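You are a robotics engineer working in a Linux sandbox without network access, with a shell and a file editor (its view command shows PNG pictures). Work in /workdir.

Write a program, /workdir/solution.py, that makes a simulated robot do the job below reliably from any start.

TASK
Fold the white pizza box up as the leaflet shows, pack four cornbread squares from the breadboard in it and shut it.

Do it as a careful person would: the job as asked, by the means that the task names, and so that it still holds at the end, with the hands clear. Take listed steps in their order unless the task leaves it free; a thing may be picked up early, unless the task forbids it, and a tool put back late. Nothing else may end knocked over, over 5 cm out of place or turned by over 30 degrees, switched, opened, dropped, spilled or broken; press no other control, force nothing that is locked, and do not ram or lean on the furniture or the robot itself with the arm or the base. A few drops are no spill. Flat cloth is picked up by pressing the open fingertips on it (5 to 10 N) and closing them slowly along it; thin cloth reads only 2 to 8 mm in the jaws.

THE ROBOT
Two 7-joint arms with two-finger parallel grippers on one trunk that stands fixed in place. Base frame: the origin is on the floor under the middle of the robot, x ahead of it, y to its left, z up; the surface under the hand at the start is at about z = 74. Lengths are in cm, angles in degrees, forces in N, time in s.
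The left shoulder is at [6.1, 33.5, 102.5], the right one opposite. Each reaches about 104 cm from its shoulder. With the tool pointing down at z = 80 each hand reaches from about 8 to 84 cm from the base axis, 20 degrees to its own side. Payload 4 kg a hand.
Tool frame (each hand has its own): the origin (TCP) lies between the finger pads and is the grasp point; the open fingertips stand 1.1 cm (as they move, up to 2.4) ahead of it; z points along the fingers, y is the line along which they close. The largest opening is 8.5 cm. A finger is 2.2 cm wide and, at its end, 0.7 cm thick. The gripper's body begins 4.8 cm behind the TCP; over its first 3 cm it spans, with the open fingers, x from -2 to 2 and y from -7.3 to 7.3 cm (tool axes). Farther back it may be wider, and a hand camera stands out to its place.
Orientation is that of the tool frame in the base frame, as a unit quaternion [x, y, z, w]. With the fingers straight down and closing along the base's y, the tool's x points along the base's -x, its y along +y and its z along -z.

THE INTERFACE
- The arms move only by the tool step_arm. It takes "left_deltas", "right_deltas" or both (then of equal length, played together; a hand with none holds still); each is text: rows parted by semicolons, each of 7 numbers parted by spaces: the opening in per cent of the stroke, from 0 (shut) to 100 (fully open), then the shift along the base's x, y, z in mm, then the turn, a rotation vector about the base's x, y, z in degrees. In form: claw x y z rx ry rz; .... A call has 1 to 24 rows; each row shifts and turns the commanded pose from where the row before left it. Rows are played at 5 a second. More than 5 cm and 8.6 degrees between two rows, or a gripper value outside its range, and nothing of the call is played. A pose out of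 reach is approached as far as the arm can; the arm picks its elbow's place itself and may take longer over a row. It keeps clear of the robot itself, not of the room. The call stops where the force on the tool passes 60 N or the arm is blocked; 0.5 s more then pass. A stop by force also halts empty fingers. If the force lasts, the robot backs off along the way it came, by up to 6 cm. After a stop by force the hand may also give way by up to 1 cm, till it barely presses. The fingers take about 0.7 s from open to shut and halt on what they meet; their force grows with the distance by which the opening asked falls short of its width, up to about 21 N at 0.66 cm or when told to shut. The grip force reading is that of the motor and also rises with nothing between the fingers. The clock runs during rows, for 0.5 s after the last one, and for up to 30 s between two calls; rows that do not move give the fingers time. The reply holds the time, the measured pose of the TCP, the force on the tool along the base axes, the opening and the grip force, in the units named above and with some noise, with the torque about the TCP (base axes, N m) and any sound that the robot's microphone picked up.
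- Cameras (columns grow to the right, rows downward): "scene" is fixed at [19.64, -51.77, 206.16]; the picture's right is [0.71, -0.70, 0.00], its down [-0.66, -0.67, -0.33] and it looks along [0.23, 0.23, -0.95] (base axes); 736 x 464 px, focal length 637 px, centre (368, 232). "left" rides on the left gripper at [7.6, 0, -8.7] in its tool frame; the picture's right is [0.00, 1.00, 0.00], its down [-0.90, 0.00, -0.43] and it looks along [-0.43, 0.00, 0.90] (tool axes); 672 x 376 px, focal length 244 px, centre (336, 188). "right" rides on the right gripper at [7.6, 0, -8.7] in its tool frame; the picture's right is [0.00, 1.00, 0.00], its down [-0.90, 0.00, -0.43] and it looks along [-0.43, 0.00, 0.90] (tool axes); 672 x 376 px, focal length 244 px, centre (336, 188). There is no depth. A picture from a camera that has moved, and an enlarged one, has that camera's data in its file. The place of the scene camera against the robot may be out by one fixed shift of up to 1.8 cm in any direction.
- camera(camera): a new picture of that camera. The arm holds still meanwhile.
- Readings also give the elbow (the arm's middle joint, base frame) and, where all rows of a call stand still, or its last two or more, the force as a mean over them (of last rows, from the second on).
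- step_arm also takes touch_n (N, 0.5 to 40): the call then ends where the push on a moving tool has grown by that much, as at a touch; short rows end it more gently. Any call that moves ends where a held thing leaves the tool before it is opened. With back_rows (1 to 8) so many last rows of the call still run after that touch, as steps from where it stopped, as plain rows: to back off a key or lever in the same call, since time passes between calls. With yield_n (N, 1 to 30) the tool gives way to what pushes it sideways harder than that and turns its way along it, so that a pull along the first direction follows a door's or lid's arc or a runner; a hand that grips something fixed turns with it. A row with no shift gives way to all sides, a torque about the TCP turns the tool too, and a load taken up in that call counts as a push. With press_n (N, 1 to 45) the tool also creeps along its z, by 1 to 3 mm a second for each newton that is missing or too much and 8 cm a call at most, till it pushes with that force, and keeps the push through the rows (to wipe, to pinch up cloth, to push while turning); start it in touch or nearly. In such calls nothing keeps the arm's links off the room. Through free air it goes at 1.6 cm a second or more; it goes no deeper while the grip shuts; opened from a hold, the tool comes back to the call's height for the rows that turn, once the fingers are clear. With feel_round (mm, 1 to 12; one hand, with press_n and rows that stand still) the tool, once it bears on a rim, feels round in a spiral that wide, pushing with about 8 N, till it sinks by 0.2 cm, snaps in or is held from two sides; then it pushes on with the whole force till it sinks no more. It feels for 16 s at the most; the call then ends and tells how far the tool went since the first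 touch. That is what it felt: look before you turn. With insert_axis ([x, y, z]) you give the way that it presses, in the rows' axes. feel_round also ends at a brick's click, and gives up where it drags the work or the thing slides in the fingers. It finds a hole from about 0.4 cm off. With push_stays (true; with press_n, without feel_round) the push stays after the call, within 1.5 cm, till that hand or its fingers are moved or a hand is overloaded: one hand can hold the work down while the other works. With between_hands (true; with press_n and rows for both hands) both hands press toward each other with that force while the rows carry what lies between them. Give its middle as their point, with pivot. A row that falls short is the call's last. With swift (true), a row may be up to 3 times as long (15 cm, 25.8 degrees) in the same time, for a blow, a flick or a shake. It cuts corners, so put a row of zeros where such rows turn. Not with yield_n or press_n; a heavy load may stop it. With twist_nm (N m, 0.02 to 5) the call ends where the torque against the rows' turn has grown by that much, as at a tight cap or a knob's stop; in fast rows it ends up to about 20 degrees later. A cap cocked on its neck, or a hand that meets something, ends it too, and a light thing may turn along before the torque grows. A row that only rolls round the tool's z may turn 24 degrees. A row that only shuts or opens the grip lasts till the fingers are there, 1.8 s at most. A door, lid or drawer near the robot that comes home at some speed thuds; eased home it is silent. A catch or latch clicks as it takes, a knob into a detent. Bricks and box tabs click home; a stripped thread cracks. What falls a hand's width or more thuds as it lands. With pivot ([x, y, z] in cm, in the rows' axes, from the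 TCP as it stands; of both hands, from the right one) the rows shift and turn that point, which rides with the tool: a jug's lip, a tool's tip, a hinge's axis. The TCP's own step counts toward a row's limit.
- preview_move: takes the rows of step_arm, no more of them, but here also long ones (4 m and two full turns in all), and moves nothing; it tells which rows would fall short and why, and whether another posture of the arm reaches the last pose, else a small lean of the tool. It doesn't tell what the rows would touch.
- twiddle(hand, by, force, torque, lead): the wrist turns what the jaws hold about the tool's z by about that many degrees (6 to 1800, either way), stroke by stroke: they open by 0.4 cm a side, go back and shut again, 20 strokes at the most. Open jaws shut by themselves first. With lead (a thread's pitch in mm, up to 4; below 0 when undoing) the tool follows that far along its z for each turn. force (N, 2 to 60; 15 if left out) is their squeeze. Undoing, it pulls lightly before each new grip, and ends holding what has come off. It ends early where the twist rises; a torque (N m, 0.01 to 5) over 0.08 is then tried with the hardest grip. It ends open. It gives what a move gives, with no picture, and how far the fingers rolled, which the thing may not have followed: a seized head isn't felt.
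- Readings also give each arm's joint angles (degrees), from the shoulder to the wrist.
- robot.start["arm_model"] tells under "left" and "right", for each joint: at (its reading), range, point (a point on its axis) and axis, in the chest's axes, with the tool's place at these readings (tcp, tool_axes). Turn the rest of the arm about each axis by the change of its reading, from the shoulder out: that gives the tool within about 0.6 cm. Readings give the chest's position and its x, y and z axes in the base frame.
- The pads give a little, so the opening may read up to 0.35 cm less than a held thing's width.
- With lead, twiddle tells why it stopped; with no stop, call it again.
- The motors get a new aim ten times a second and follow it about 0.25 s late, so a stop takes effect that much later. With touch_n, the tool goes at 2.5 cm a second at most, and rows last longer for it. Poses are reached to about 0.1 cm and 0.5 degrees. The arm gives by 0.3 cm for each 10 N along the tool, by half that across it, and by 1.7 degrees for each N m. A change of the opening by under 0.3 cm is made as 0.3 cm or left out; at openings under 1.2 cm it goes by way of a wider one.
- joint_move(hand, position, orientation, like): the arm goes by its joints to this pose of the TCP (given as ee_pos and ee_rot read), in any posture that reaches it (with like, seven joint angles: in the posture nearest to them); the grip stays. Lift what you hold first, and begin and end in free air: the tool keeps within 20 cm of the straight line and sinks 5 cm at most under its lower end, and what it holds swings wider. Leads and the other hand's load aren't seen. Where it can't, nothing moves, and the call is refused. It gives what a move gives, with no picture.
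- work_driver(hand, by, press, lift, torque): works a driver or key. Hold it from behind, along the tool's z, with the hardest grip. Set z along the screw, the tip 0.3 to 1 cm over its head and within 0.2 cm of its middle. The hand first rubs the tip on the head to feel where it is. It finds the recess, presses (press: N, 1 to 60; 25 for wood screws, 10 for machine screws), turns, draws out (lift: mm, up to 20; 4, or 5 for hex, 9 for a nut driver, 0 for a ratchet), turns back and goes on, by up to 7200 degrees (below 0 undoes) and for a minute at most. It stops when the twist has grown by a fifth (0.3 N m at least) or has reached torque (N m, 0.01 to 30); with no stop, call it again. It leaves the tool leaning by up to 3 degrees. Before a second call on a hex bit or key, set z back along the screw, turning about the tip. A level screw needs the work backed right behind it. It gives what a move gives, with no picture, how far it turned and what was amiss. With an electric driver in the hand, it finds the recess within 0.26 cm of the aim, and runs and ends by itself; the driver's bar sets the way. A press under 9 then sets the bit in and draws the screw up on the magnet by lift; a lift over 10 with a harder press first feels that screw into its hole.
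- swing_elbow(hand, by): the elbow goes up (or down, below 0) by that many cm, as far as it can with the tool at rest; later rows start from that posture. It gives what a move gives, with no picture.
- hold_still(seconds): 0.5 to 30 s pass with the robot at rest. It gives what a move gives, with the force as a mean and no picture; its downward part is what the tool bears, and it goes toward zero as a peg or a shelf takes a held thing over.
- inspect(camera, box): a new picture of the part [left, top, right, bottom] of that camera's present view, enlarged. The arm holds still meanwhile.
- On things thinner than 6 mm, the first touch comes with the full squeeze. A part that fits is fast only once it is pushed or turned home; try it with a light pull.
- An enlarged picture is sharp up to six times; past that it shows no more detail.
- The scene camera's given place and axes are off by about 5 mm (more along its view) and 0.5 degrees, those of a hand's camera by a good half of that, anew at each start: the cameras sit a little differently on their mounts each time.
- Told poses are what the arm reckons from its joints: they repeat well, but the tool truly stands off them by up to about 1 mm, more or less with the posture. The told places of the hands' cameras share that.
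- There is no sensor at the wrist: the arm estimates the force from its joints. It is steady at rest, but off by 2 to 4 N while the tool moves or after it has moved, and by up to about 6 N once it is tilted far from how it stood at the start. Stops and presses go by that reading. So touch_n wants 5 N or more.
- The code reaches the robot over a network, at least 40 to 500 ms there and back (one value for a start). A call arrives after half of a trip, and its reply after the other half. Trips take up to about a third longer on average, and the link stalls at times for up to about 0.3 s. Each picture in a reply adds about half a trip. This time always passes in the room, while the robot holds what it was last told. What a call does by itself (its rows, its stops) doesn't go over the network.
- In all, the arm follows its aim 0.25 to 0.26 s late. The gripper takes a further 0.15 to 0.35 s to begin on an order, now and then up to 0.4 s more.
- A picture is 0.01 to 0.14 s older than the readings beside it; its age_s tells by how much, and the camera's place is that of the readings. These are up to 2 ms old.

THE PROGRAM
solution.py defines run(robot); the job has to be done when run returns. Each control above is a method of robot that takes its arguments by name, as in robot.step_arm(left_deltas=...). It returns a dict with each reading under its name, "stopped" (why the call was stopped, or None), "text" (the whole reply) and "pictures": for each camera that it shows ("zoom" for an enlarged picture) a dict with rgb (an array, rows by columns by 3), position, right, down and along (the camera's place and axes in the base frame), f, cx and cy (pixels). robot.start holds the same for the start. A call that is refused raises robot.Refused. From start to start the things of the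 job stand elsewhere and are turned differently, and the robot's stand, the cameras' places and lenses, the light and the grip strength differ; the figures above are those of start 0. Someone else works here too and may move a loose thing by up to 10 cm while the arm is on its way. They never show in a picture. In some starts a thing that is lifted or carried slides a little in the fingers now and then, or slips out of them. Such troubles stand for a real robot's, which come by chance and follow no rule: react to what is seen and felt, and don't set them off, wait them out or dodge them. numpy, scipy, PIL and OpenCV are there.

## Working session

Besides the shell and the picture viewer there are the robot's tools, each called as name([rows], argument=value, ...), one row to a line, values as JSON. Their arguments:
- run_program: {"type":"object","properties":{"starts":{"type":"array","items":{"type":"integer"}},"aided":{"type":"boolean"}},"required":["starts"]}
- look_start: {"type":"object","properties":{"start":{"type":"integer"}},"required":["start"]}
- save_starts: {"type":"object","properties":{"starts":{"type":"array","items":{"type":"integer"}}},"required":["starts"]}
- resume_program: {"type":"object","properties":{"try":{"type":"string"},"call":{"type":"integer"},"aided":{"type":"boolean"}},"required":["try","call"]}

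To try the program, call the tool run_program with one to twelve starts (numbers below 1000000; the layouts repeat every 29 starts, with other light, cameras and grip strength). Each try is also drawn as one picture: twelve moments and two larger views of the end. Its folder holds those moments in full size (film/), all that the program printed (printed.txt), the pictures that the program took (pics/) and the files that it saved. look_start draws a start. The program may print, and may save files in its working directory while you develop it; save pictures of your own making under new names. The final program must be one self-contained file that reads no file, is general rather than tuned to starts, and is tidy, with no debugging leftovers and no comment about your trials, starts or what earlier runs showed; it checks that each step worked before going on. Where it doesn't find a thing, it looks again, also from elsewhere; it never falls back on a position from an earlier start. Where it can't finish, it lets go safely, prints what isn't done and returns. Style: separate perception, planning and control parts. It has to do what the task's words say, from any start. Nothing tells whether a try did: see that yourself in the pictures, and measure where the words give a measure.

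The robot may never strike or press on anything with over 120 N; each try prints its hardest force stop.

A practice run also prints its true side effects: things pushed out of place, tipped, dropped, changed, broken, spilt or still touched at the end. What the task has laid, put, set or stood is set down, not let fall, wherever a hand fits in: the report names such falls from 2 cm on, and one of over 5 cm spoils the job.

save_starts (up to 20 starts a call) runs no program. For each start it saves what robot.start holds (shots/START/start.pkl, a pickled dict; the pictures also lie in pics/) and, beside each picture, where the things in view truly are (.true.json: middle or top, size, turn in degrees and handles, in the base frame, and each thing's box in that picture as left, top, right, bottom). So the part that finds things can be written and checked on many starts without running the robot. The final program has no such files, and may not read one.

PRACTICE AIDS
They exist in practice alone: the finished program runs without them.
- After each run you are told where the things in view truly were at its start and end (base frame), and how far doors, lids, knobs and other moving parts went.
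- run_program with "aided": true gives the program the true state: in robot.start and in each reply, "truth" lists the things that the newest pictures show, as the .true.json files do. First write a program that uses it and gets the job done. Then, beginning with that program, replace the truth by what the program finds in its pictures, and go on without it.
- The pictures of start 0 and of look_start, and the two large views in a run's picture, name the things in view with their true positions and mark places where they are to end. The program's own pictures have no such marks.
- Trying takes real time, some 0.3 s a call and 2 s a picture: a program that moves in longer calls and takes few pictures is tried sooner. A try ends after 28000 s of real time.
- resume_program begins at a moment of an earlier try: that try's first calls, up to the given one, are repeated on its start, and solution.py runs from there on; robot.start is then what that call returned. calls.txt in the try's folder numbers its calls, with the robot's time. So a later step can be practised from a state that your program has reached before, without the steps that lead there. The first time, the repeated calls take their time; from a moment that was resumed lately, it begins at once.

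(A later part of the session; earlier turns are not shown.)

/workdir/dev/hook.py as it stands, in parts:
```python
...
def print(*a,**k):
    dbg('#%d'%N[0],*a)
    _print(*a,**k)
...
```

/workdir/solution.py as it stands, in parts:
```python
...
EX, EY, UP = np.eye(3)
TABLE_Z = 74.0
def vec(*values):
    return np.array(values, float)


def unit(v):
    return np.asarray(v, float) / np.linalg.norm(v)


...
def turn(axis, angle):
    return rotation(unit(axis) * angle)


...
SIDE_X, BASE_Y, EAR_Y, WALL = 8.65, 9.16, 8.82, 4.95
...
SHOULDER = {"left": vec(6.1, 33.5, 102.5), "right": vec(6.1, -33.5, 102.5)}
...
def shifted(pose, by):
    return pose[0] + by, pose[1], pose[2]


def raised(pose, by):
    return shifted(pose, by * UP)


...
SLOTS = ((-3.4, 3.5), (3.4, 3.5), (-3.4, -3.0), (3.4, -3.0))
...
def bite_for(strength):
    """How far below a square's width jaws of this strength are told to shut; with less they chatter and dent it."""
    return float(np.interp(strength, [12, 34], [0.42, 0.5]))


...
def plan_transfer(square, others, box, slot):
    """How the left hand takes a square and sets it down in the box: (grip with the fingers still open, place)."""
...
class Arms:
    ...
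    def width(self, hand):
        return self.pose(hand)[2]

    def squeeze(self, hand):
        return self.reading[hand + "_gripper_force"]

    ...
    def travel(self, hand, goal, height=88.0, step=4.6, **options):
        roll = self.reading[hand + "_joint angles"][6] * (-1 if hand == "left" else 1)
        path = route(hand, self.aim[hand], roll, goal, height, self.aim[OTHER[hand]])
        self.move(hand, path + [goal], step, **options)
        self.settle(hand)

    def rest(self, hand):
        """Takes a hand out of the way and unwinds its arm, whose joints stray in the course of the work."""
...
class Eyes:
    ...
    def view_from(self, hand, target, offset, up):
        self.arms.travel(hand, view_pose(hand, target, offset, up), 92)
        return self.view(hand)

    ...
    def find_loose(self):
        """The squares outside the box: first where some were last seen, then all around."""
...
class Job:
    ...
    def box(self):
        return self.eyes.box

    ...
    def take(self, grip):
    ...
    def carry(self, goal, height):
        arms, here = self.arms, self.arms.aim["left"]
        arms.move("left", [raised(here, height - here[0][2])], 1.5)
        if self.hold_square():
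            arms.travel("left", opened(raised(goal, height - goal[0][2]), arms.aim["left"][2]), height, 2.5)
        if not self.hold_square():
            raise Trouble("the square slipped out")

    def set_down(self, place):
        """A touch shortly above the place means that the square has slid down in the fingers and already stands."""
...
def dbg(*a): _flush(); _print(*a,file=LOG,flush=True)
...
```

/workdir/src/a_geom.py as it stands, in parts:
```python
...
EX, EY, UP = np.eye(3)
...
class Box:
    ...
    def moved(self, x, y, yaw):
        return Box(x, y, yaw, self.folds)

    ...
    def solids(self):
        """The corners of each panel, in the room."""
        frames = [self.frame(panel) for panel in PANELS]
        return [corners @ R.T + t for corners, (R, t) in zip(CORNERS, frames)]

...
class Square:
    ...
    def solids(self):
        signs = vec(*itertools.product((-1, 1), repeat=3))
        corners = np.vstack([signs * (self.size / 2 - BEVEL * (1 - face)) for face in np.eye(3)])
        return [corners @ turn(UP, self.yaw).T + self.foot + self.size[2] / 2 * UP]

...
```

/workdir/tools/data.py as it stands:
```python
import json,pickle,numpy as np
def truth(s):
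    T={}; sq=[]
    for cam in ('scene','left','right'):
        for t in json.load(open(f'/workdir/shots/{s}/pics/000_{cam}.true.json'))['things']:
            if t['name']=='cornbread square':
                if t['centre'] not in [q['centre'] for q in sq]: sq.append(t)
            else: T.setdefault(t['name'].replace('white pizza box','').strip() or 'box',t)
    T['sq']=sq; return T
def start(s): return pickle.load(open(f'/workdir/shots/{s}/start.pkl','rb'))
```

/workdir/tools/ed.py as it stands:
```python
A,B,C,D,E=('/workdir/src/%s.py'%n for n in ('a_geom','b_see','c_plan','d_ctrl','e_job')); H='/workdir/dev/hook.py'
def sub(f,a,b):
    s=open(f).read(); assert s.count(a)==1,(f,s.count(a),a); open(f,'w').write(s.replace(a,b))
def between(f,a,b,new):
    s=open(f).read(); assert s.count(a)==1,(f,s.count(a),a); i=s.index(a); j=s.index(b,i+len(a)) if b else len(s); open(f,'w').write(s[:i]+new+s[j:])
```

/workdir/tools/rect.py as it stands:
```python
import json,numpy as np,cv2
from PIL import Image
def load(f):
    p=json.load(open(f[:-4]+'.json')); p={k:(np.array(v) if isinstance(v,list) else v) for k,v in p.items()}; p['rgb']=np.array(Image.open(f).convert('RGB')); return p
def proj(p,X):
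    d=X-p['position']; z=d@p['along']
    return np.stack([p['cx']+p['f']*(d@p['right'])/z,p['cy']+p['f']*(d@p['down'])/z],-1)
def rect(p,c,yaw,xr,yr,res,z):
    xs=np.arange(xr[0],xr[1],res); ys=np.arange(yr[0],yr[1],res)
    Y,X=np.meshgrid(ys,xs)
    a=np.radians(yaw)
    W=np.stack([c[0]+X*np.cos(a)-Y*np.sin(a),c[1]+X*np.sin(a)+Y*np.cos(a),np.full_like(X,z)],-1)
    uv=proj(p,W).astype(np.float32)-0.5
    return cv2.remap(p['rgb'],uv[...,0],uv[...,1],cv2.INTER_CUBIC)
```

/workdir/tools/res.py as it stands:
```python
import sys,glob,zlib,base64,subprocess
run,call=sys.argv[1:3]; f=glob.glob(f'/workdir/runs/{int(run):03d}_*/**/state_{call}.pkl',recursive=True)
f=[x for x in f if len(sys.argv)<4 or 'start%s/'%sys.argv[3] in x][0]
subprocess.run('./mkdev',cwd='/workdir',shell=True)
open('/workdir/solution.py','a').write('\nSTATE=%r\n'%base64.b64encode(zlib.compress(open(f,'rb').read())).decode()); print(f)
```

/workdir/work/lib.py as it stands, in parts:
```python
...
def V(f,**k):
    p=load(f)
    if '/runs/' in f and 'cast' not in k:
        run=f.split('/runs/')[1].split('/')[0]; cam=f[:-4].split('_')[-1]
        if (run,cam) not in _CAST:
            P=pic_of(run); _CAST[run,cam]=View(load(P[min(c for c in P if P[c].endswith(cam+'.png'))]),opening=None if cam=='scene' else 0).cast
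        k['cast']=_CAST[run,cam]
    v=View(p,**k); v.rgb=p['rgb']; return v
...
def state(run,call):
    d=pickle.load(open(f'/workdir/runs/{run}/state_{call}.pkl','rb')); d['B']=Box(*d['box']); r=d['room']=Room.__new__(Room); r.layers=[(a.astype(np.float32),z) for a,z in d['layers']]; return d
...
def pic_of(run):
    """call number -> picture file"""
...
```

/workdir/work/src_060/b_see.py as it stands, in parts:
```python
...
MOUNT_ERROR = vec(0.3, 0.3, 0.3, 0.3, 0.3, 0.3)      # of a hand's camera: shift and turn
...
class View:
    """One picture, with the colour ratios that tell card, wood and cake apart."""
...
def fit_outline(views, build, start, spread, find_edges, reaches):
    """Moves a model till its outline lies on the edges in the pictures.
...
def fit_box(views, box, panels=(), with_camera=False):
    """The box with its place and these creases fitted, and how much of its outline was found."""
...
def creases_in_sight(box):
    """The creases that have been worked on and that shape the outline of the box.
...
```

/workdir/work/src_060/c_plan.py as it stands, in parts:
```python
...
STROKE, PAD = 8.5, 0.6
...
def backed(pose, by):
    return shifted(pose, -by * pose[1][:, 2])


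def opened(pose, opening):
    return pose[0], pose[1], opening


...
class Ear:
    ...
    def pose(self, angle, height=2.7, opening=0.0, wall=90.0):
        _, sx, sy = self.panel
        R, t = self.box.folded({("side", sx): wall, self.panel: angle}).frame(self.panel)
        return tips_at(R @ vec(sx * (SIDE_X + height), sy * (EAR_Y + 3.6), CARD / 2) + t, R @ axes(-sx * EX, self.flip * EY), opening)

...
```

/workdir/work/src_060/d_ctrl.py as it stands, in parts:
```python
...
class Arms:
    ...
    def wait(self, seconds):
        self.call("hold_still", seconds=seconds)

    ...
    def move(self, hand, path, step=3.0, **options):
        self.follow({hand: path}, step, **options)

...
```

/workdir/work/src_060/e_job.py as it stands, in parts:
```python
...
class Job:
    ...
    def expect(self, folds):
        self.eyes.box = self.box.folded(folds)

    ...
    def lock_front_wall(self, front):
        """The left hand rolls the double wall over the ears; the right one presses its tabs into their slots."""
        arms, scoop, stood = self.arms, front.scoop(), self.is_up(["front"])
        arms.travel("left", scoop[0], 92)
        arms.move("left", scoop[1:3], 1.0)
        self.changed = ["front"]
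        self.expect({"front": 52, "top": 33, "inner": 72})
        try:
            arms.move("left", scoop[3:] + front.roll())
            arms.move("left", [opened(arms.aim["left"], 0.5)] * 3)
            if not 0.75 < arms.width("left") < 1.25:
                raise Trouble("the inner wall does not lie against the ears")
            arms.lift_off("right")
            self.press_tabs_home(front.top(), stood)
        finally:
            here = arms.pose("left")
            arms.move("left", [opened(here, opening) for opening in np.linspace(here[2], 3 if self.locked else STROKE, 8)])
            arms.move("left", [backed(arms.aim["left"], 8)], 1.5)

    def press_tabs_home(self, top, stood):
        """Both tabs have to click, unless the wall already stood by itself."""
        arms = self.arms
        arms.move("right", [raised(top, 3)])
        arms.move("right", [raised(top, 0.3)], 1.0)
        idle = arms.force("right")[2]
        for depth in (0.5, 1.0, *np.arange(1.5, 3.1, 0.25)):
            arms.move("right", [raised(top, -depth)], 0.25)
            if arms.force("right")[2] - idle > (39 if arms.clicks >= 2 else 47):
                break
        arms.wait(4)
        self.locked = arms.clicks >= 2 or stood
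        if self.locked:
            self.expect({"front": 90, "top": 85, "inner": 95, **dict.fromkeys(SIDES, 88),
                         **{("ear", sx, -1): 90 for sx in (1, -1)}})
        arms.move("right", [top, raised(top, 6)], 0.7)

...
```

View /workdir/work/a.png

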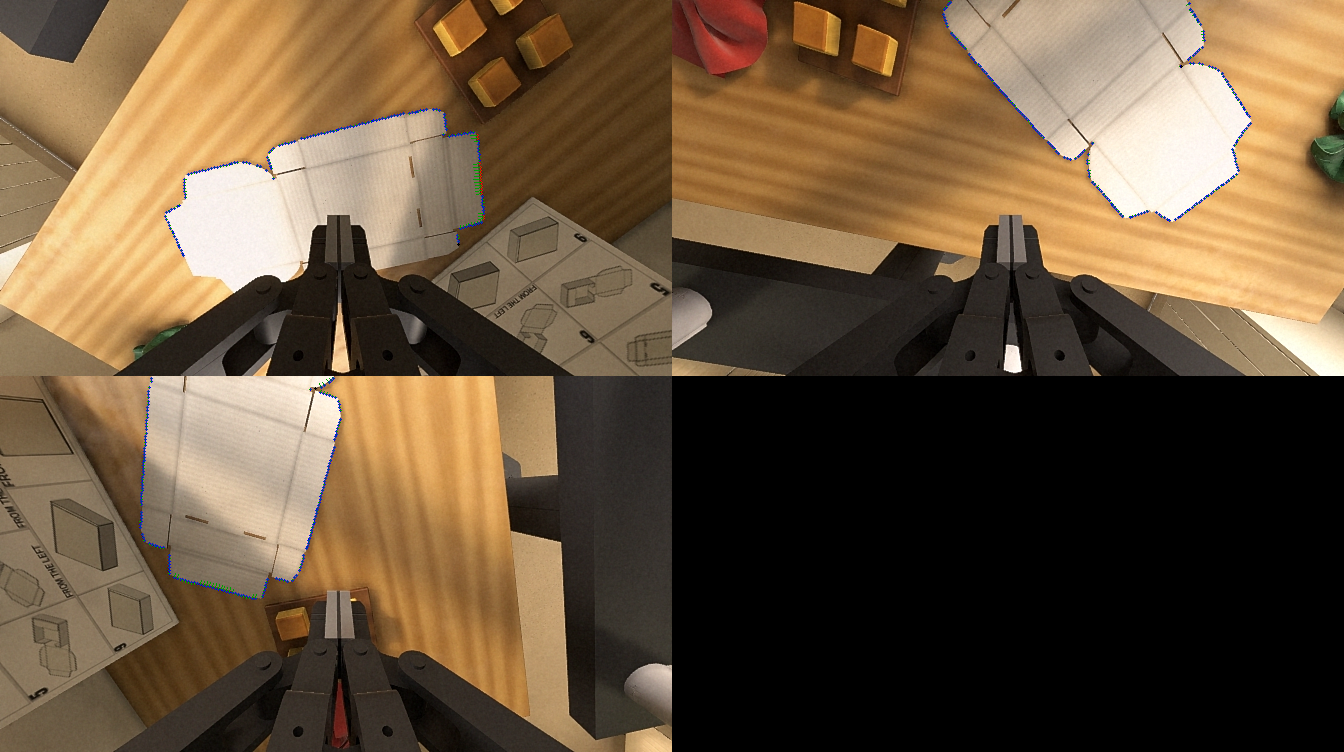

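```bash
cd /workdir && cat > work/t44.py <<'E'
exec(open('work/lib.py').read())
for run,cs,st,tb in (('062_start82',(4,6,8),16,(70.0,-28.9,146.2)),('062_start82',(57,59,62,64,67,69),70,(45.5,-23.0,178.3))):
    P=pic_of(run); s=state(run,st); B=s['B'].moved(*tb)
    for c in cs:
        v=V(P[c],opening=0)
        e,f,n=fit_outline([v],lambda e:(B.solids(),e),np.zeros(6),MOUNT_ERROR*5,View.card_edges,(14,9,5,3))
        v.error=s['errors']['right']
        b,sh=fit_box([v],B,[])
        print(c,np.round(v.place,1),np.round(e,2),f,n,'| single view box',np.round(b.centre[:2],2),round(b.yaw,2),round(sh,2))
    print()
for dz in (-1,-0.6,-0.3,0,0.3,0.6,1):
    vs=[V(P[c],opening=0,error=s['errors']['right']) for c in (57,59)]
    for v in vs: v.place=v.place+dz*UP
    print(dz,round(fit_box(vs,B,creases_in_sight(B))[1],2),end='; ')
E
python3 work/t44.py; cat runs/062_start82/pics/057_right.json | head -c 900
```

```text
4 [ 55.9 -21.9 114.9] [-0.3  -0.23  0.3  -0.15 -0.27 -0.28] 153 169 | single view box [ 70.18 -28.9 ] 146.4 0.9
6 [ 56.1 -22.  114.9] [-0.22  0.11  0.42 -0.3  -0.15 -0.26] 194 197 | single view box [ 70.16 -28.93] 146.39 0.99
8 [ 55.9 -22.  114.9] [ 0.24 -0.1   0.55 -0.17  0.12 -0.17] 173 176 | single view box [ 70.16 -28.95] 146.4 0.99

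57 [ 48.2 -36.3 115. ] [-0.13 -0.22  0.14 -0.03 -0.04 -0.28] 309 312 | single view box [ 45.35 -22.98] 178.52 0.93
59 [ 42.2 -20.2 114.9] [ 0.01 -0.08  0.44  0.12 -0.02 -0.28] 274 296 | single view box [ 45.72 -23.08] 178.62 0.94
62 [ 48.9 -20.4 115. ] [ 0.06 -0.21  0.39  0.29  0.03 -0.13] 276 298 | single view box [ 45.72 -23.09] 178.54 0.99
64 [ 42.5 -36.3 114.9] [-0.14 -0.32  0.12  0.02 -0.08 -0.38] 304 307 | single view box [ 45.3  -22.93] 178.58 0.93
67 [ 48.6 -28.3 115. ] [-0.05 -0.2   0.26  0.12 -0.01 -0.25] 310 317 | single view box [ 45.53 -23.05] 178.55 0.94
69 [ 42.8 -28.2 114.9] [-0.12 -0.24  0.28  0.11 -0.08 -0.37] 290 305 | single view box [ 45.5  -23.03] 178.63 0.93

-1 0.44; -0.6 0.56; -0.3 0.61; 0 0.67; 0.3 0.62; 0.6 0.5; 1 0.42; {"position": [65.51, -41.82, 114.98], "right": [-0.5418, -0.8185, -0.1915], "down": [-0.8178, 0.4607, 0.3448], "along": [-0.194, 0.3434, -0.9189], "f": 244.4, "cx": 336.0, "cy": 188.0, "age_s": 0.052}
```

```bash
cd /workdir && cp -r src work/src_061 && python3 - <<'E'
import sys; sys.path.insert(0,'tools')
from ed import *
sub(E,'''            here = arms.pose("left")
            arms.move("left", [opened(here, opening) for opening in np.linspace(here[2], 3 if self.locked else STROKE, 8)])
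            arms.move("left", [backed(arms.aim["left"], 8)], 1.5)

    def press_tabs_home(self, top, stood):
        """Both tabs have to click, unless the wall already stood by itself."""
''','''            self.ease_pinch()
            arms.move("left", [backed(arms.aim["left"], 8)], 1.5)

    def ease_pinch(self):
        """Opens the left fingers slowly; all the way if the wall is not locked and will spring back."""
        here = self.arms.pose("left")
        self.arms.move("left", [opened(here, opening) for opening in np.linspace(here[2], 3 if self.locked else STROKE, 8)])

    def press_tabs_home(self, top, stood):
        """Both tabs have to click, unless the wall already stood by itself; they go fully home once the pinch is off."""
''')
sub(E,'''        if self.locked:
            self.expect({"front": 90,''','''        if self.locked:
            self.ease_pinch()
            arms.wait(3)
            self.expect({"front": 90,''')
E
ls runs/062_start87/state_*; cat > dev/upto_front.py <<'E'

_steps=Job.steps
Job.steps=lambda s:_steps(s)[:5]
E
python3 tools/res.py 62 179 87 2>&1 | tail -1
```

```text
runs/062_start87/state_105.pkl
runs/062_start87/state_142.pkl
runs/062_start87/state_16.pkl
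runs/062_start87/state_179.pkl
runs/062_start87/state_238.pkl
runs/062_start87/state_252.pkl
runs/062_start87/state_282.pkl
runs/062_start87/state_311.pkl
runs/062_start87/state_341.pkl
runs/062_start87/state_369.pkl
runs/062_start87/state_45.pkl
runs/062_start87/state_454.pkl
runs/062_start87/state_482.pkl
runs/062_start87/state_518.pkl
runs/062_start87/state_59.pkl
runs/062_start87/state_90.pkl
/workdir/runs/062_start87/state_179.pkl
```

```bash
cd /workdir && cat dev/upto_front.py >> solution.py && python3 -c "import ast;ast.parse(open('solution.py').read())"
```

```text
(no output)
```

resume_program(try="062_start87", call=179, aided=true)

```text
start 87: the program ran to its end; ended at 718 s after 115 calls; force stops 0; side effects: none; picture: runs/063_start87/film.png
truly, at the start (base frame, cm): white pizza box middle [63.1, -27.6, 74.2], turned 161.0 degrees; cornbread square middle [50.7, 4.8, 76.5], turned 98.0 degrees; white pizza box inside top [63.1, -27.7, 74.3], turned 161.0 degrees; cornbread square middle [60.5, -2.5, 76.5], turned 97.0 degrees; cornbread square middle [51.3, -3.2, 76.5], turned 94.0 degrees; cornbread square middle [59.9, 5.5, 76.5], turned 92.0 degrees; white pizza box right back ear middle [48.9, -35.0, 74.2], turned to -0.0 degrees (shut 90.0, open 0.0); white pizza box back wall middle [59.4, -38.6, 74.2], turned to -0.1 degrees (shut 90.0, open 0.0); white pizza box right lid wing middle [46.2, -46.2, 74.1], turned to 0.0 degrees (shut 90.0, open 0.0); white pizza box right side middle [52.6, -24.0, 74.2], turned to -0.0 degrees (shut 90.0, open 0.0); white pizza box lid middle [55.9, -49.1, 74.1], turned to 0.1 degrees (shut 90.0, open 0.0); breadboard middle [55.6, 1.1, 74.5], turned 95.0 degrees; napkin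 middle [55.7, 22.2, 75.8], its own corners [[59.8, 24.4, 74.1], [65.3, 18.4, 74.1], [57.2, 13.3, 74.1], [44.6, 31.0, 74.1]], 29% lying open; white pizza box left back ear middle [70.0, -42.1, 74.2], turned to -0.0 degrees (shut 90.0, open 0.0); white pizza box left lid wing middle [65.4, -52.7, 74.1], turned to 0.0 degrees (shut 90.0, open 0.0); white pizza box left side middle [73.7, -31.1, 74.2], turned to -0.0 degrees (shut 90.0, open 0.0)
truly, at the end (base frame, cm): white pizza box middle [43.0, -20.1, 74.2], turned -176.0 degrees; cornbread square middle [50.7, 4.8, 76.5], turned 98.0 degrees; white pizza box inside top [43.0, -20.3, 74.3], turned -176.0 degrees; cornbread square middle [60.5, -2.5, 76.5], turned 97.0 degrees; cornbread square middle [51.3, -3.2, 76.5], turned 94.0 degrees; cornbread square middle [59.9, 5.5, 76.5], turned 92.0 degrees; white pizza box right lid wing middle [34.6, -43.8, 74.2], turned to 0.1 degrees (shut 90.0, open 0.0); white pizza box lid flap middle [45.5, -53.4, 74.2], turned to 0.1 degrees (shut 90.0, open 0.0); white pizza box lid middle [44.7, -42.7, 74.1], turned to 0.0 degrees (shut 90.0, open 0.0); napkin middle [55.7, 22.2, 75.8], its own corners [[59.8, 24.4, 74.1], [65.3, 18.4, 74.1], [57.2, 13.3, 74.1], [44.6, 31.0, 74.1]], 29% lying open; white pizza box right back ear middle [37.8, -29.6, 76.6], turned to 83.3 degrees (shut 90.0, open 0.0); white pizza box left lid wing middle [54.8, -42.3, 74.2], turned to 0.1 degrees (shut 90.0, open 0.0); white pizza box back wall middle [43.9, -31.7, 74.2], turned to -0.0 degrees (shut 90.0, open 0.0); white pizza box left back ear middle [49.6, -28.7, 76.6], turned to 83.4 degrees (shut 90.0, open 0.0); breadboard middle [55.6, 1.1, 74.5], turned 95.0 degrees; white pizza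 box right side middle [34.3, -20.7, 76.6], turned to 89.5 degrees (shut 90.0, open 0.0)
truly, parts that move: white pizza box right back ear turns from 90 (shut) to 0 (open) degrees: -0 at the start, -23.7 to 141.8 on the way, 83.3 at the end; white pizza box back wall turns from 90 (shut) to 0 (open) degrees: -0.1 at the start, -0.6 to 0.2 on the way, -0 at the end; white pizza box right lid wing turns from 90 (shut) to 0 (open) degrees: 0 at the start, 0 to 0.1 on the way, 0.1 at the end; white pizza box right side turns from 90 (shut) to 0 (open) degrees: -0 at the start, -0 to 144.7 on the way, 89.5 at the end; white pizza box lid turns from 90 (shut) to 0 (open) degrees: 0.1 at the start, 0 to 0.2 on the way, 0 at the end; white pizza box left back ear turns from 90 (shut) to 0 (open) degrees: -0 at the start, -20.2 to 142.3 on the way, 83.4 at the end; white pizza box left lid wing turns from 90 (shut) to 0 (open) degrees: 0 at the start, 0 to 0.1 on the way, 0.1 at the end; white pizza box left side turns from 90 (shut) to 0 (open) degrees: -0 at the start, -0 to 143.4 on the way, 89.5 at the end
END t=718 calls=115 real=1009
```

```bash
cd /workdir; tools/lg 063_start87 'lock_front|press_tabs|ease_pinch|SEEN|TRUE|Trying|PLACE' fw,wt,iw,lfe,rfe | cut -c1-190
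```

```text
#30 t=508 lock_front_wall/travel L e(0,0,0) F(-1,0,-1) w8.50/0 R e(0.3,-0.1,1.1) F(2,-6,27) w0.00/34 | (38.1 -14.8 195) fw=32 iw=58 lfe=84 rfe=83
#31 t=510 fold_front/lock_front_wall L e(0,0,0.1) F(-1,0,-2) w8.50/0 R e(0.3,-0.1,1.1) F(2,-6,27) w0.00/34 | (38.1 -14.8 195) fw=32 iw=58 lfe=84 rfe=83
#32 t=516 fold_front/lock_front_wall L e(-0.1,0.1,0) F(-1,2,0) w4.97/2 R e(0.3,-0.1,1.1) F(2,-6,27) w0.00/34 | (38.1 -14.8 195) fw=82 iw=57 lfe=88 rfe=88
#33 t=522 fold_front/lock_front_wall L e(0,0,0.2) F(-1,0,4) w3.69/2 R e(0.3,-0.1,1.1) F(3,-6,27) w0.00/34 | (38.1 -14.8 195) fw=90 iw=105 lfe=90 rfe=90 wt=9
#34 t=528 fold_front/lock_front_wall L e(-0.1,0.1,0.7) F(-3,4,15) w1.27/14 R e(0.3,-0.1,1.1) F(3,-6,26) w0.00/34 | (38.1 -14.8 195) fw=90 iw=123 lfe=90 rfe=90 wt=47
#35 t=530 fold_front/lock_front_wall L e(-0.1,0.1,0.5) F(-2,3,12) w0.96/16 R e(0.3,-0.1,1.1) F(3,-6,27) w0.00/34 | (38.1 -14.8 195) fw=91 iw=122 lfe=90 rfe=90 wt=56
#36 t=531 fold_front/lock_front_wall L e(-0.1,0.1,0.5) F(-2,2,11) w0.91/29 R e(0.3,-0.1,1.1) F(3,-6,27) w0.00/34 | (38.1 -14.8 195) fw=91 iw=121 lfe=90 rfe=90 wt=58
#37 t=533 lock_front_wall/lift_off L e(-0.1,0.1,0.5) F(-3,3,11) w0.91/29 R e(0.1,0.1,0.1) F(0,-2,-2) w0.00/36 | (38.1 -14.8 195) fw=90 iw=121 lfe=90 rfe=90 wt=59
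#38 t=534 lock_front_wall/lift_off L e(-0.1,0.1,0.5) F(-2,3,12) w0.91/29 R e(0,0.1,0.1) F(0,0,-3) w0.00/35 | (38.1 -14.8 195) fw=90 iw=121 lfe=90 rfe=90 wt=59
#39 t=538 lock_front_wall/press_tabs_home L e(0,0.1,0.5) F(-2,1,10) w0.91/29 R e(0,0.1,0.1) F(3,-1,-2) w0.00/35 | (38.1 -14.8 195) fw=90 iw=120 lfe=90 rfe=90 wt=59
#40 t=539 lock_front_wall/press_tabs_home L e(0,0.1,0.5) F(-2,2,11) w0.91/29 R e(0.1,0,0) F(2,1,-1) w0.00/35 | (38.1 -14.8 195) fw=90 iw=120 lfe=90 rfe=90 wt=59
#41 t=540 lock_front_wall/press_tabs_home L e(0,0.1,0.5) F(-2,2,11) w0.91/29 R e(0,0,0.3) F(1,0,8) w0.00/36 | (38.1 -14.8 195) fw=90 iw=120 lfe=90 rfe=90 wt=59
#42 t=542 lock_front_wall/press_tabs_home L e(0,0.1,0.5) F(-2,2,11) w0.91/28 R e(0,0,0.8) F(0,-3,22) w0.00/35 | (38.1 -14.8 195) fw=90 iw=120 lfe=90 rfe=90 wt=60
#43 t=543 lock_front_wall/press_tabs_home L e(0,0.1,0.5) F(-1,3,11) w0.91/29 R e(0,0,1.2) F(-1,-5,34) w0.00/34 | (38.1 -14.8 195) fw=90 iw=119 lfe=90 rfe=90 wt=60
#44 t=544 lock_front_wall/press_tabs_home L e(0,0.1,0.5) F(-1,3,11) w0.91/29 R e(0,0,1.5) F(-1,-7,43) w0.00/34 | (38.1 -14.8 195) fw=90 iw=119 lfe=90 rfe=90 wt=61
#45 t=544 lock_front_wall/press_tabs_home L e(0,0.1,0.5) F(0,3,11) w0.91/29 R e(0.1,0,1.7) F(-3,-7,48) w0.00/34 | (38.1 -14.8 195) fw=90 iw=117 lfe=90 rfe=90 wt=63
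#46 t=549 lock_front_wall/press_tabs_home L e(0,0.1,0.4) F(0,3,8) w0.96/30 R e(0.1,0.1,1.6) F(-2,-6,45) w0.00/34 | (38.1 -14.8 195) fw=90 iw=108 lfe=90 rfe=90 wt=73
#47 t=552 lock_front_wall/press_tabs_home L e(0,0.1,0.3) F(-1,2,8) w0.96/30 R e(0,0.1,0.1) F(2,1,-5) w0.00/35 | (38.1 -14.8 195) fw=90 iw=107 lfe=90 rfe=90 wt=73
#48 t=556 lock_front_wall/ease_pinch L e(0,0,0) F(0,0,1) w8.50/0 R e(0,0,0.1) F(2,1,-5) w0.00/35 | (38.2 -14.9 195) fw=90 iw=108 lfe=90 rfe=90 wt=71
#49 t=558 fold_front/lock_front_wall L e(0,0,0) F(0,-1,-1) w8.50/0 R e(0,0,0.1) F(2,1,-5) w0.00/36 | (38.2 -14.9 195) fw=90 iw=108 lfe=90 rfe=90 wt=71
#57 SEEN t=585 (38.2 -14.6 195) fw=91 iw=72 lfe=83 rfe=83 wt=33
     TRUE (38.2 -14.9 195) fw=90 lfe=90 wt=71
   PLACE wall_work (43.0 -20.0 185) fw=
#71 SEEN t=618 (43.1 -20.0 185) fw=90 iw=72 lfe=83 rfe=83 wt=33
     TRUE (43.0 -20.2 185)
#83 t=638 lock_front_wall/travel L e(0,0,0) F(-1,0,-1) w8.50/0 R e(0.4,-0.4,1.1) F(2,-7,26) w0.00/34 | (43.0 -20.1 185) fw=90 iw=109 lfe=90 rfe=90 wt=69
#84 t=641 fold_front/lock_front_wall L e(-0.1,-0.1,0.1) F(-1,0,0) w8.50/0 R e(0.4,-0.3,1.1) F(2,-6,26) w0.00/33 | (43.0 -20.1 185) fw=90 iw=109 lfe=90 rfe=90 wt=69
#85 t=647 fold_front/lock_front_wall L e(-0.1,0,0) F(-1,1,-2) w4.97/1 R e(0.4,-0.3,1.1) F(2,-6,26) w0.00/34 | (43.0 -20.1 185) fw=82 iw=71 lfe=88 rfe=88 wt=40
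#86 t=653 fold_front/lock_front_wall L e(0,0.1,0.1) F(-2,2,3) w3.48/2 R e(0.4,-0.3,1.1) F(2,-6,26) w0.00/34 | (43.0 -20.1 185) fw=87 iw=76 lfe=89 rfe=89 wt=43
#87 t=659 fold_front/lock_front_wall L e(0,0.1,0.4) F(-1,2,6) w1.04/4 R e(0.4,-0.3,1.1) F(2,-6,26) w0.00/34 | (43.0 -20.1 185) fw=90 iw=117 lfe=90 rfe=90 wt=61
#88 t=660 fold_front/lock_front_wall L e(0,0,0.3) F(-2,1,6) w0.91/11 R e(0.4,-0.3,1.1) F(2,-6,26) w0.00/34 | (43.0 -20.1 185) fw=90 iw=118 lfe=90 rfe=90 wt=61
#89 t=662 fold_front/lock_front_wall L e(0,0,0.3) F(-2,1,6) w0.91/25 R e(0.4,-0.3,1.1) F(2,-6,26) w0.00/34 | (43.0 -20.1 185) fw=90 iw=118 lfe=90 rfe=90 wt=62
#90 t=664 lock_front_wall/lift_off L e(0,0,0.3) F(-2,1,6) w0.91/24 R e(0.1,0,0) F(1,0,-4) w0.00/35 | (43.0 -20.1 185) fw=90 iw=118 lfe=90 rfe=90 wt=62
#91 t=666 lock_front_wall/lift_off L e(0,0,0.3) F(-2,1,6) w0.91/24 R e(0,0,0.1) F(0,-1,-2) w0.00/35 | (43.0 -20.1 185) fw=90 iw=118 lfe=90 rfe=90 wt=62
#92 t=669 lock_front_wall/press_tabs_home L e(0,-0.1,0.3) F(0,0,5) w0.91/25 R e(0,-0.1,0) F(3,-1,-3) w0.00/35 | (43.0 -20.2 185) fw=90 iw=118 lfe=90 rfe=90 wt=61
#93 t=670 lock_front_wall/press_tabs_home L e(0,-0.1,0.3) F(-3,0,6) w0.91/25 R e(0,-0.1,-0.1) F(2,0,0) w0.00/35 | (43.0 -20.2 185) fw=90 iw=118 lfe=90 rfe=90 wt=61
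#94 t=671 lock_front_wall/press_tabs_home L e(0,-0.1,0.3) F(-2,0,6) w0.91/25 R e(0,0,0.3) F(1,0,8) w0.00/35 | (43.0 -20.2 185) fw=90 iw=118 lfe=90 rfe=90 wt=61
#95 t=673 lock_front_wall/press_tabs_home L e(0,-0.1,0.3) F(-2,0,5) w0.91/24 R e(0,0,0.8) F(-1,-2,22) w0.00/35 | (43.0 -20.2 185) fw=90 iw=118 lfe=90 rfe=90 wt=62
#96 t=674 lock_front_wall/press_tabs_home L e(0,-0.1,0.3) F(-1,0,5) w0.91/25 R e(0,0,1.3) F(-1,-4,35) w0.00/34 | (43.0 -20.2 185) fw=90 iw=117 lfe=90 rfe=90 wt=62
#97 t=675 lock_front_wall/press_tabs_home L e(0,-0.1,0.3) F(-1,0,5) w0.91/25 R e(0,0,1.5) F(-2,-5,40) w0.00/34 | (43.0 -20.2 185) fw=90 iw=116 lfe=90 rfe=90 wt=64
#98 t=676 lock_front_wall/press_tabs_home L e(0,0,0.2) F(0,0,4) w0.91/25 R e(0.1,0,1.7) F(-3,-6,46) w0.00/34 | (43.0 -20.2 185) fw=90 iw=111 lfe=90 rfe=90 wt=69
#99 t=676 lock_front_wall/press_tabs_home L e(0,0,0.1) F(1,-1,2) w0.96/27 R e(0,0.1,1.8) F(-3,-6,50) w0.00/34 | (43.0 -20.1 185) fw=90 iw=100 lfe=90 rfe=90 wt=81 heard: click, click
#100 t=681 lock_front_wall/press_tabs_home L e(0.1,0,0.1) F(1,0,2) w0.96/25 R e(0.1,0.1,1.7) F(-3,-5,48) w0.00/34 | (43.0 -20.1 184) fw=90 iw=97 lfe=90 rfe=90 wt=84
#101 t=685 press_tabs_home/ease_pinch L e(-0.1,0,0.1) F(1,-1,0) w3.04/0 R e(0.1,0.3,1.7) F(-2,-3,46) w0.00/36 | (43.0 -20.0 184) fw=90 iw=89 lfe=90 rfe=90 wt=92
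#102 t=689 lock_front_wall/press_tabs_home L e(-0.1,0,0.1) F(1,-1,0) w3.04/0 R e(0.1,0.3,1.7) F(-2,-3,45) w0.00/35 | (43.0 -20.0 184) fw=90 iw=88 lfe=90 rfe=90 wt=92
#103 t=692 lock_front_wall/press_tabs_home L e(0,0,0.1) F(1,-1,0) w3.04/0 R e(0,0,0) F(1,1,-3) w0.00/35 | (43.0 -20.1 184) fw=89 iw=88 lfe=90 rfe=90 wt=91
#104 t=694 lock_front_wall/ease_pinch L e(0,0,0) F(1,-1,0) w3.04/0 R e(0,0,0) F(1,1,-3) w0.00/35 | (43.0 -20.1 184) fw=89 iw=88 lfe=90 rfe=90 wt=91
#105 t=696 fold_front/lock_front_wall L e(0,-0.1,0.1) F(-2,-2,0) w3.04/0 R e(0,0,0) F(1,1,-3) w0.00/36 | (43.0 -20.1 184) fw=89 iw=88 lfe=90 rfe=90 wt=91
#113 SEEN t=715 (43.1 -19.8 184) fw=90 iw=95 lfe=90 rfe=90 wt=85
     TRUE (43.0 -20.1 184)
```

```bash
cd /workdir && python3 - <<'E'
import sys; sys.path.insert(0,'tools')
from ed import *
sub(E,'''            self.ease_pinch()
            arms.move("left", [backed''','''            self.ease_pinch(3 if self.locked else STROKE, 8)
            arms.move("left", [backed''')
sub(E,'''    def ease_pinch(self):
        """Opens the left fingers slowly; all the way if the wall is not locked and will spring back."""
        here = self.arms.pose("left")
        self.arms.move("left", [opened(here, opening) for opening in np.linspace(here[2], 3 if self.locked else STROKE, 8)])
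''','''    def ease_pinch(self, opening, rows):
        here = self.arms.pose("left")
        self.arms.move("left", [opened(here, part) for part in np.linspace(here[2], opening, rows + 1)[1:]])
''')
sub(E,'''Both tabs have to click, unless the wall already stood by itself; they go fully home once the pinch is off.''','''Both tabs have to click, unless the wall already stood by itself; once they are in their slots, the pinch only rubs.''')
sub(E,'''        arms.wait(4)
        self.locked = arms.clicks >= 2 or stood
        if self.locked:
            self.ease_pinch()
            arms.wait(3)
''','''        arms.wait(4)
        self.ease_pinch(1.3, 1)
        arms.wait(4)
        self.locked = arms.clicks >= 2 or stood
        if self.locked:
''')
E
sed -n '/def lock_front_wall/,/def fold_front/p' src/e_job.py; python3 tools/res.py 62 179 87 && cat dev/upto_front.py >> solution.py
```

```text
    def lock_front_wall(self, front):
        """The left hand rolls the double wall over the ears; the right one presses its tabs into their slots."""
        arms, scoop, stood = self.arms, front.scoop(), self.is_up(["front"])
        arms.travel("left", scoop[0], 92)
        arms.move("left", scoop[1:3], 1.0)
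        self.changed = ["front"]
        self.expect({"front": 52, "top": 33, "inner": 72})
        try:
            arms.move("left", scoop[3:] + front.roll())
            arms.move("left", [opened(arms.aim["left"], 0.5)] * 3)
            if not 0.75 < arms.width("left") < 1.25:
                raise Trouble("the inner wall does not lie against the ears")
            arms.lift_off("right")
            self.press_tabs_home(front.top(), stood)
        finally:
            self.ease_pinch(3 if self.locked else STROKE, 8)
            arms.move("left", [backed(arms.aim["left"], 8)], 1.5)

    def ease_pinch(self, opening, rows):
        here = self.arms.pose("left")
        self.arms.move("left", [opened(here, part) for part in np.linspace(here[2], opening, rows + 1)[1:]])

    def press_tabs_home(self, top, stood):
        """Both tabs have to click, unless the wall already stood by itself; once they are in their slots, the pinch only rubs."""
        arms = self.arms
        arms.move("right", [raised(top, 3)])
        arms.move("right", [raised(top, 0.3)], 1.0)
        idle = arms.force("right")[2]
        for depth in (0.5, 1.0, *np.arange(1.5, 3.1, 0.25)):
            arms.move("right", [raised(top, -depth)], 0.25)
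            if arms.force("right")[2] - idle > (39 if arms.clicks >= 2 else 47):
                break
        arms.wait(4)
        self.ease_pinch(1.3, 1)
        arms.wait(4)
        self.locked = arms.clicks >= 2 or stood
        if self.locked:
            self.expect({"front": 90, "top": 85, "inner": 95, **dict.fromkeys(SIDES, 88),
                         **{("ear", sx, -1): 90 for sx in (1, -1)}})
        arms.move("right", [top, raised(top, 6)], 0.7)

    def fold_front(self):
/workdir/runs/062_start87/state_179.pkl
```

resume_program(try="062_start87", call=179, aided=true)

```text
start 87: the program ran to its end; ended at 593 s after 61 calls; force stops 0; side effects: none; picture: runs/064_start87/film.png
truly, at the start (base frame, cm): white pizza box middle [63.1, -27.6, 74.2], turned 161.0 degrees; cornbread square middle [50.7, 4.8, 76.5], turned 98.0 degrees; white pizza box inside top [63.1, -27.7, 74.3], turned 161.0 degrees; cornbread square middle [60.5, -2.5, 76.5], turned 97.0 degrees; cornbread square middle [51.3, -3.2, 76.5], turned 94.0 degrees; cornbread square middle [59.9, 5.5, 76.5], turned 92.0 degrees; white pizza box right back ear middle [48.9, -35.0, 74.2], turned to -0.0 degrees (shut 90.0, open 0.0); white pizza box back wall middle [59.4, -38.6, 74.2], turned to -0.1 degrees (shut 90.0, open 0.0); white pizza box right lid wing middle [46.2, -46.2, 74.1], turned to 0.0 degrees (shut 90.0, open 0.0); white pizza box right side middle [52.6, -24.0, 74.2], turned to -0.0 degrees (shut 90.0, open 0.0); white pizza box lid middle [55.9, -49.1, 74.1], turned to 0.1 degrees (shut 90.0, open 0.0); breadboard middle [55.6, 1.1, 74.5], turned 95.0 degrees; napkin middle [55.7, 22.2, 75.8], its own corners [[59.8, 24.4, 74.1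], [65.3, 18.4, 74.1], [57.2, 13.3, 74.1], [44.6, 31.0, 74.1]], 29% lying open; white pizza box left back ear middle [70.0, -42.1, 74.2], turned to -0.0 degrees (shut 90.0, open 0.0); white pizza box left lid wing middle [65.4, -52.7, 74.1], turned to 0.0 degrees (shut 90.0, open 0.0); white pizza box left side middle [73.7, -31.1, 74.2], turned to -0.0 degrees (shut 90.0, open 0.0)
truly, at the end (base frame, cm): white pizza box middle [38.2, -14.8, 74.2], turned -165.0 degrees; cornbread square middle [50.7, 4.8, 76.5], turned 98.0 degrees; white pizza box inside top [38.2, -15.0, 74.3], turned -165.0 degrees; cornbread square middle [60.5, -2.5, 76.5], turned 97.0 degrees; cornbread square middle [51.3, -3.2, 76.5], turned 94.0 degrees; cornbread square middle [59.9, 5.5, 76.5], turned 92.0 degrees; white pizza box lid flap middle [46.7, -47.1, 74.2], turned to 0.1 degrees (shut 90.0, open 0.0); white pizza box right lid wing middle [34.3, -39.7, 74.2], turned to 0.0 degrees (shut 90.0, open 0.0); white pizza box lid middle [44.0, -36.8, 74.1], turned to 0.1 degrees (shut 90.0, open 0.0); napkin middle [55.7, 22.2, 75.8], its own corners [[59.8, 24.4, 74.1], [65.3, 18.4, 74.1], [57.2, 13.3, 74.1], [44.6, 31.0, 74.1]], 29% lying open; white pizza box left lid wing middle [53.9, -34.5, 74.2], turned to 0.0 degrees (shut 90.0, open 0.0); white pizza box right back ear middle [34.8, -25.2, 76.6], turned to 83.3 degrees (shut 90.0, open 0.0); white pizza box wall top middle [35.9, -6.3, 79.1], turned to 90.0 degrees (shut 90.0, open 0.0); white pizza box back wall middle [41.1, -26.1, 74.2], turned to -0.1 degrees (shut 90.0, open 0.0); white pizza box left front ear middle [41.4, -4.8, 76.6], turned to 89.6 degrees (shut 90.0, open 0.0); white pizza box front wall middle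 [35.8, -6.0, 76.6], turned to 89.4 degrees (shut 90.0, open 0.0)
truly, parts that move: white pizza box right back ear turns from 90 (shut) to 0 (open) degrees: -0 at the start, -0 to 83.3 on the way, 83.3 at the end; white pizza box back wall turns from 90 (shut) to 0 (open) degrees: -0.1 at the start, -1.9 to -0 on the way, -0.1 at the end; white pizza box right lid wing turns from 90 (shut) to 0 (open) degrees: 0 at the start, 0 to 0.1 on the way, 0 at the end; white pizza box right side turns from 90 (shut) to 0 (open) degrees: -0 at the start, -0 to 89.3 on the way, 89.3 at the end; white pizza box lid turns from 90 (shut) to 0 (open) degrees: 0.1 at the start, -0 to 0.1 on the way, 0.1 at the end; white pizza box left back ear turns from 90 (shut) to 0 (open) degrees: -0 at the start, -0 to 83.5 on the way, 83.4 at the end; white pizza box left lid wing turns from 90 (shut) to 0 (open) degrees: 0 at the start, 0 to 0 on the way, 0 at the end; white pizza box left side turns from 90 (shut) to 0 (open) degrees: -0 at the start, -0 to 89.3 on the way, 89.3 at the end
END t=593 calls=61 real=295
```

```bash
cd /workdir; tools/lg 064_start87 'press_tabs|ease_pinch|SEEN|TRUE|Trying' fw,wt,iw | cut -c1-190 | tail -14
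```

```text
#39 t=538 lock_front_wall/press_tabs_home L e(0,0.1,0.5) F(-3,2,9) w0.91/22 R e(-0.1,0,0) F(2,0,0) w0.00/36 | (38.2 -14.9 195) fw=90 iw=120 wt=60
#40 t=540 lock_front_wall/press_tabs_home L e(0,0.1,0.5) F(-3,2,9) w0.91/23 R e(-0.1,-0.1,0) F(2,1,-1) w0.00/35 | (38.2 -14.9 195) fw=90 iw=120 wt=60
#41 t=541 lock_front_wall/press_tabs_home L e(0,0.1,0.5) F(-2,2,9) w0.91/22 R e(-0.1,0,0.3) F(0,1,8) w0.00/35 | (38.2 -14.9 195) fw=90 iw=120 wt=60
#42 t=542 lock_front_wall/press_tabs_home L e(0,0.1,0.5) F(-2,2,9) w0.91/23 R e(-0.1,0,0.8) F(-2,-2,22) w0.00/35 | (38.2 -14.9 195) fw=90 iw=119 wt=60
#43 t=543 lock_front_wall/press_tabs_home L e(0,0.1,0.5) F(-2,2,9) w0.91/23 R e(-0.1,0,1.3) F(-3,-4,34) w0.00/34 | (38.2 -14.9 195) fw=90 iw=119 wt=61
#44 t=544 lock_front_wall/press_tabs_home L e(0,0.1,0.4) F(-2,2,7) w0.91/23 R e(-0.1,0,1.4) F(-3,-6,41) w0.00/34 | (38.2 -14.9 195) fw=90 iw=113 wt=67
#45 t=545 lock_front_wall/press_tabs_home L e(0,0.1,0.3) F(-1,1,4) w0.96/24 R e(-0.1,0,1.5) F(-1,-6,44) w0.00/34 | (38.2 -14.9 195) fw=90 iw=100 wt=81 heard: click, click
#46 t=550 lock_front_wall/press_tabs_home L e(0,0.1,0.2) F(-1,2,4) w0.96/24 R e(-0.1,0.1,1.5) F(-1,-5,43) w0.00/34 | (38.2 -14.9 195) fw=90 iw=98 wt=83
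#47 t=551 press_tabs_home/ease_pinch L e(0,0,0) F(-1,-1,0) w1.25/0 R e(-0.1,0.2,1.5) F(-2,-4,39) w0.00/35 | (38.2 -14.8 195) fw=90 iw=90 wt=90
#48 t=556 lock_front_wall/press_tabs_home L e(-0.1,0,0) F(-1,-1,0) w1.25/0 R e(-0.1,0.2,1.5) F(-1,-4,39) w0.00/35 | (38.2 -14.8 195) fw=90 iw=89 wt=91
#49 t=559 lock_front_wall/press_tabs_home L e(0,0,0) F(-1,-1,0) w1.25/0 R e(-0.1,0,0.1) F(3,-1,-2) w0.00/35 | (38.2 -14.8 195) fw=89 iw=89 wt=90
#50 t=562 lock_front_wall/ease_pinch L e(0,0,0) F(-1,-2,0) w3.04/0 R e(-0.1,0,0.1) F(3,-1,-2) w0.00/36 | (38.2 -14.8 195) fw=89 iw=89 wt=90
#59 SEEN t=590 (38.2 -14.6 195) fw=90 iw=95 wt=85
     TRUE (38.2 -14.8 195) fw=89 wt=90
```

```bash
cd /workdir && grep -l "slipped" runs/0[56]*/printed.txt; for r in 055_start40 055_start41 056_start41 060_start73 062_start87; do echo == $r; n=$(grep -m1 "slipped out" runs/$r/log.txt | sed 's/#\([0-9]*\).*/\1/'); [ -n "$n" ] && tools/lg $r $((n-8))-$((n+16)) x | grep "SQ\|held\|slipped" | sed 's/ R e.*|/ |/' | cut -c1-200; done
```

```text
runs/050_start31/printed.txt
runs/055_start40/printed.txt
runs/055_start41/printed.txt
runs/056_start51/printed.txt
runs/057_start66/printed.txt
runs/060_start73/printed.txt
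runs/061_start85/printed.txt
runs/062_start87/printed.txt
== 055_start40
#393 t=989 transfer/take L e(0,0,0) F(-1,-2,3) w4.40/6 | (43.7 -10.2 200) SQ[(61.4,17.2,76.5,109,0)]
#395 t=992 transfer/carry L e(0,0,0) F(-2,-2,-1) w4.05/0 | (43.7 -10.2 200) stopped in row 4 (left hand): the held thing left the tool
#397 Trying again, because the square slipped out.
== 055_start41
#401 t=1042 transfer/take L e(0,0,0) F(3,-2,2) w4.48/7 | (39.7 -4.2 209) SQ[(68.8,13.2,76.5,161,0)]
#403 t=1045 transfer/carry L e(0,0,0) F(1,-1,0) w4.20/0 | (39.7 -4.2 209) SQ[(68.5,12.7,76.5,162,0)] stopped in row 4 (left hand): the held thing left the tool
#405 Trying again, because the square slipped out.
== 056_start41
== 060_start73
#401 t=936 transfer/carry L e(-0.1,0,0) F(0,0,1) w4.44/8 | (47.6 -14.4 189) SQ[(62.3,11.8,81.7,99,0)]
#402 t=938 carry/travel L e(0,0,0) F(0,0,2) w4.21/0 | (47.6 -14.4 189) SQ[(61.5,10.3,76.5,95,0)] stopped in row 5 (left hand): the held thing left the tool
#406 Trying again, because the square slipped out.
== 062_start87
#437 t=1036 take/hold_square L e(0,0,0.1) F(0,-1,4) w4.32/9 | (47.6 -19.9 181) SQ[(50.8,4.6,76.5,98,0)]
#439 t=1038 transfer/carry L e(0,0,0) F(-1,0,0) w4.32/9 | (47.6 -19.9 181) SQ[(50.8,4.6,81.6,98,0)]
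#440 t=1041 carry/travel L e(0,0,0) F(-2,-2,2) w4.03/0 | (47.6 -19.9 181) SQ[(47.9,-3.9,76.5,59,0)] stopped in row 10 (left hand): the held thing left the tool
#444 Trying again, because the square slipped out.
```

```bash
cd /workdir && cp -r src work/src_064 && cat > dev/drop.py <<'E'

def true_squares():
    return [t for t in TR.get('sq',[])]
def drop_at(job,square,others,point,yaw_to):
    arms=job.arms; job.bite=bite_for(arms.squeeze('left')) if arms.width('left')<0.3 else job.bite
    grip,place=plan_transfer(square,others,job.box,SLOTS[0])
    arms.travel('left',raised(grip,6)); job.take(grip); height=place[0][2]+5.8
    goal=shifted(place,(point-job.box.point(*SLOTS[0]))*(1,1,0)); goal=(goal[0],turn(UP,yaw_to)@goal[1],goal[2])
    job.carry(goal,height)
    if yaw_to==0 and DROP_PLACE[0]: job.set_down(place); return
    arms.move('left',[opened(arms.aim['left'],5.3)]*4); arms.move('left',[raised(arms.aim['left'],6)])
DROP_PLACE=[False]
def record(job,point,name):
    out=[]
    ahead=unit((point-SHOULDER['left'])*(1,1,0)); side=np.cross(UP,ahead)
    for off in (0*EX,11*side,-11*side):
        job.eyes.view_from('left',point*(1,1,0)+TABLE_Z*UP,30*UP+off,ahead); out.append(N[0])
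    dbg('REC',name,out,[(t['centre'],t['yaw'],t['tilt'],t['foot_top_z']) for t in true_squares()])
def experiment(job):
    b=job.box; sq=sorted(job.eyes.find_loose(),key=lambda q:np.linalg.norm(q.foot-b.centre))
    for i,(name,where,yaw) in enumerate(PLAN):
        point=where(b,sq); DROP_PLACE[0]=name=='place'
        drop_at(job,sq[i],sq[i+1:],point,yaw); record(job,point,name); job.arms.rest('left')
Job.steps=lambda s:[('x',lambda:False,None,None)]
Job.carry_out=lambda s,*a:experiment(s)
W=0.32-BASE_Y
E
cat > dev/dropA.py <<'E'
PLAN=[('wall in 0.8',lambda b,q:b.point(-4,W+0.8),10),('wall out 0.8',lambda b,q:b.point(4.5,W-0.8),-15),('on square 1.6',lambda b,q:q[3].foot+vec(1.6,0.5,0),20)]
E
python3 tools/res.py 62 369 87 && cat dev/drop.py dev/dropA.py >> solution.py
```

```text
/workdir/runs/062_start87/state_369.pkl
```

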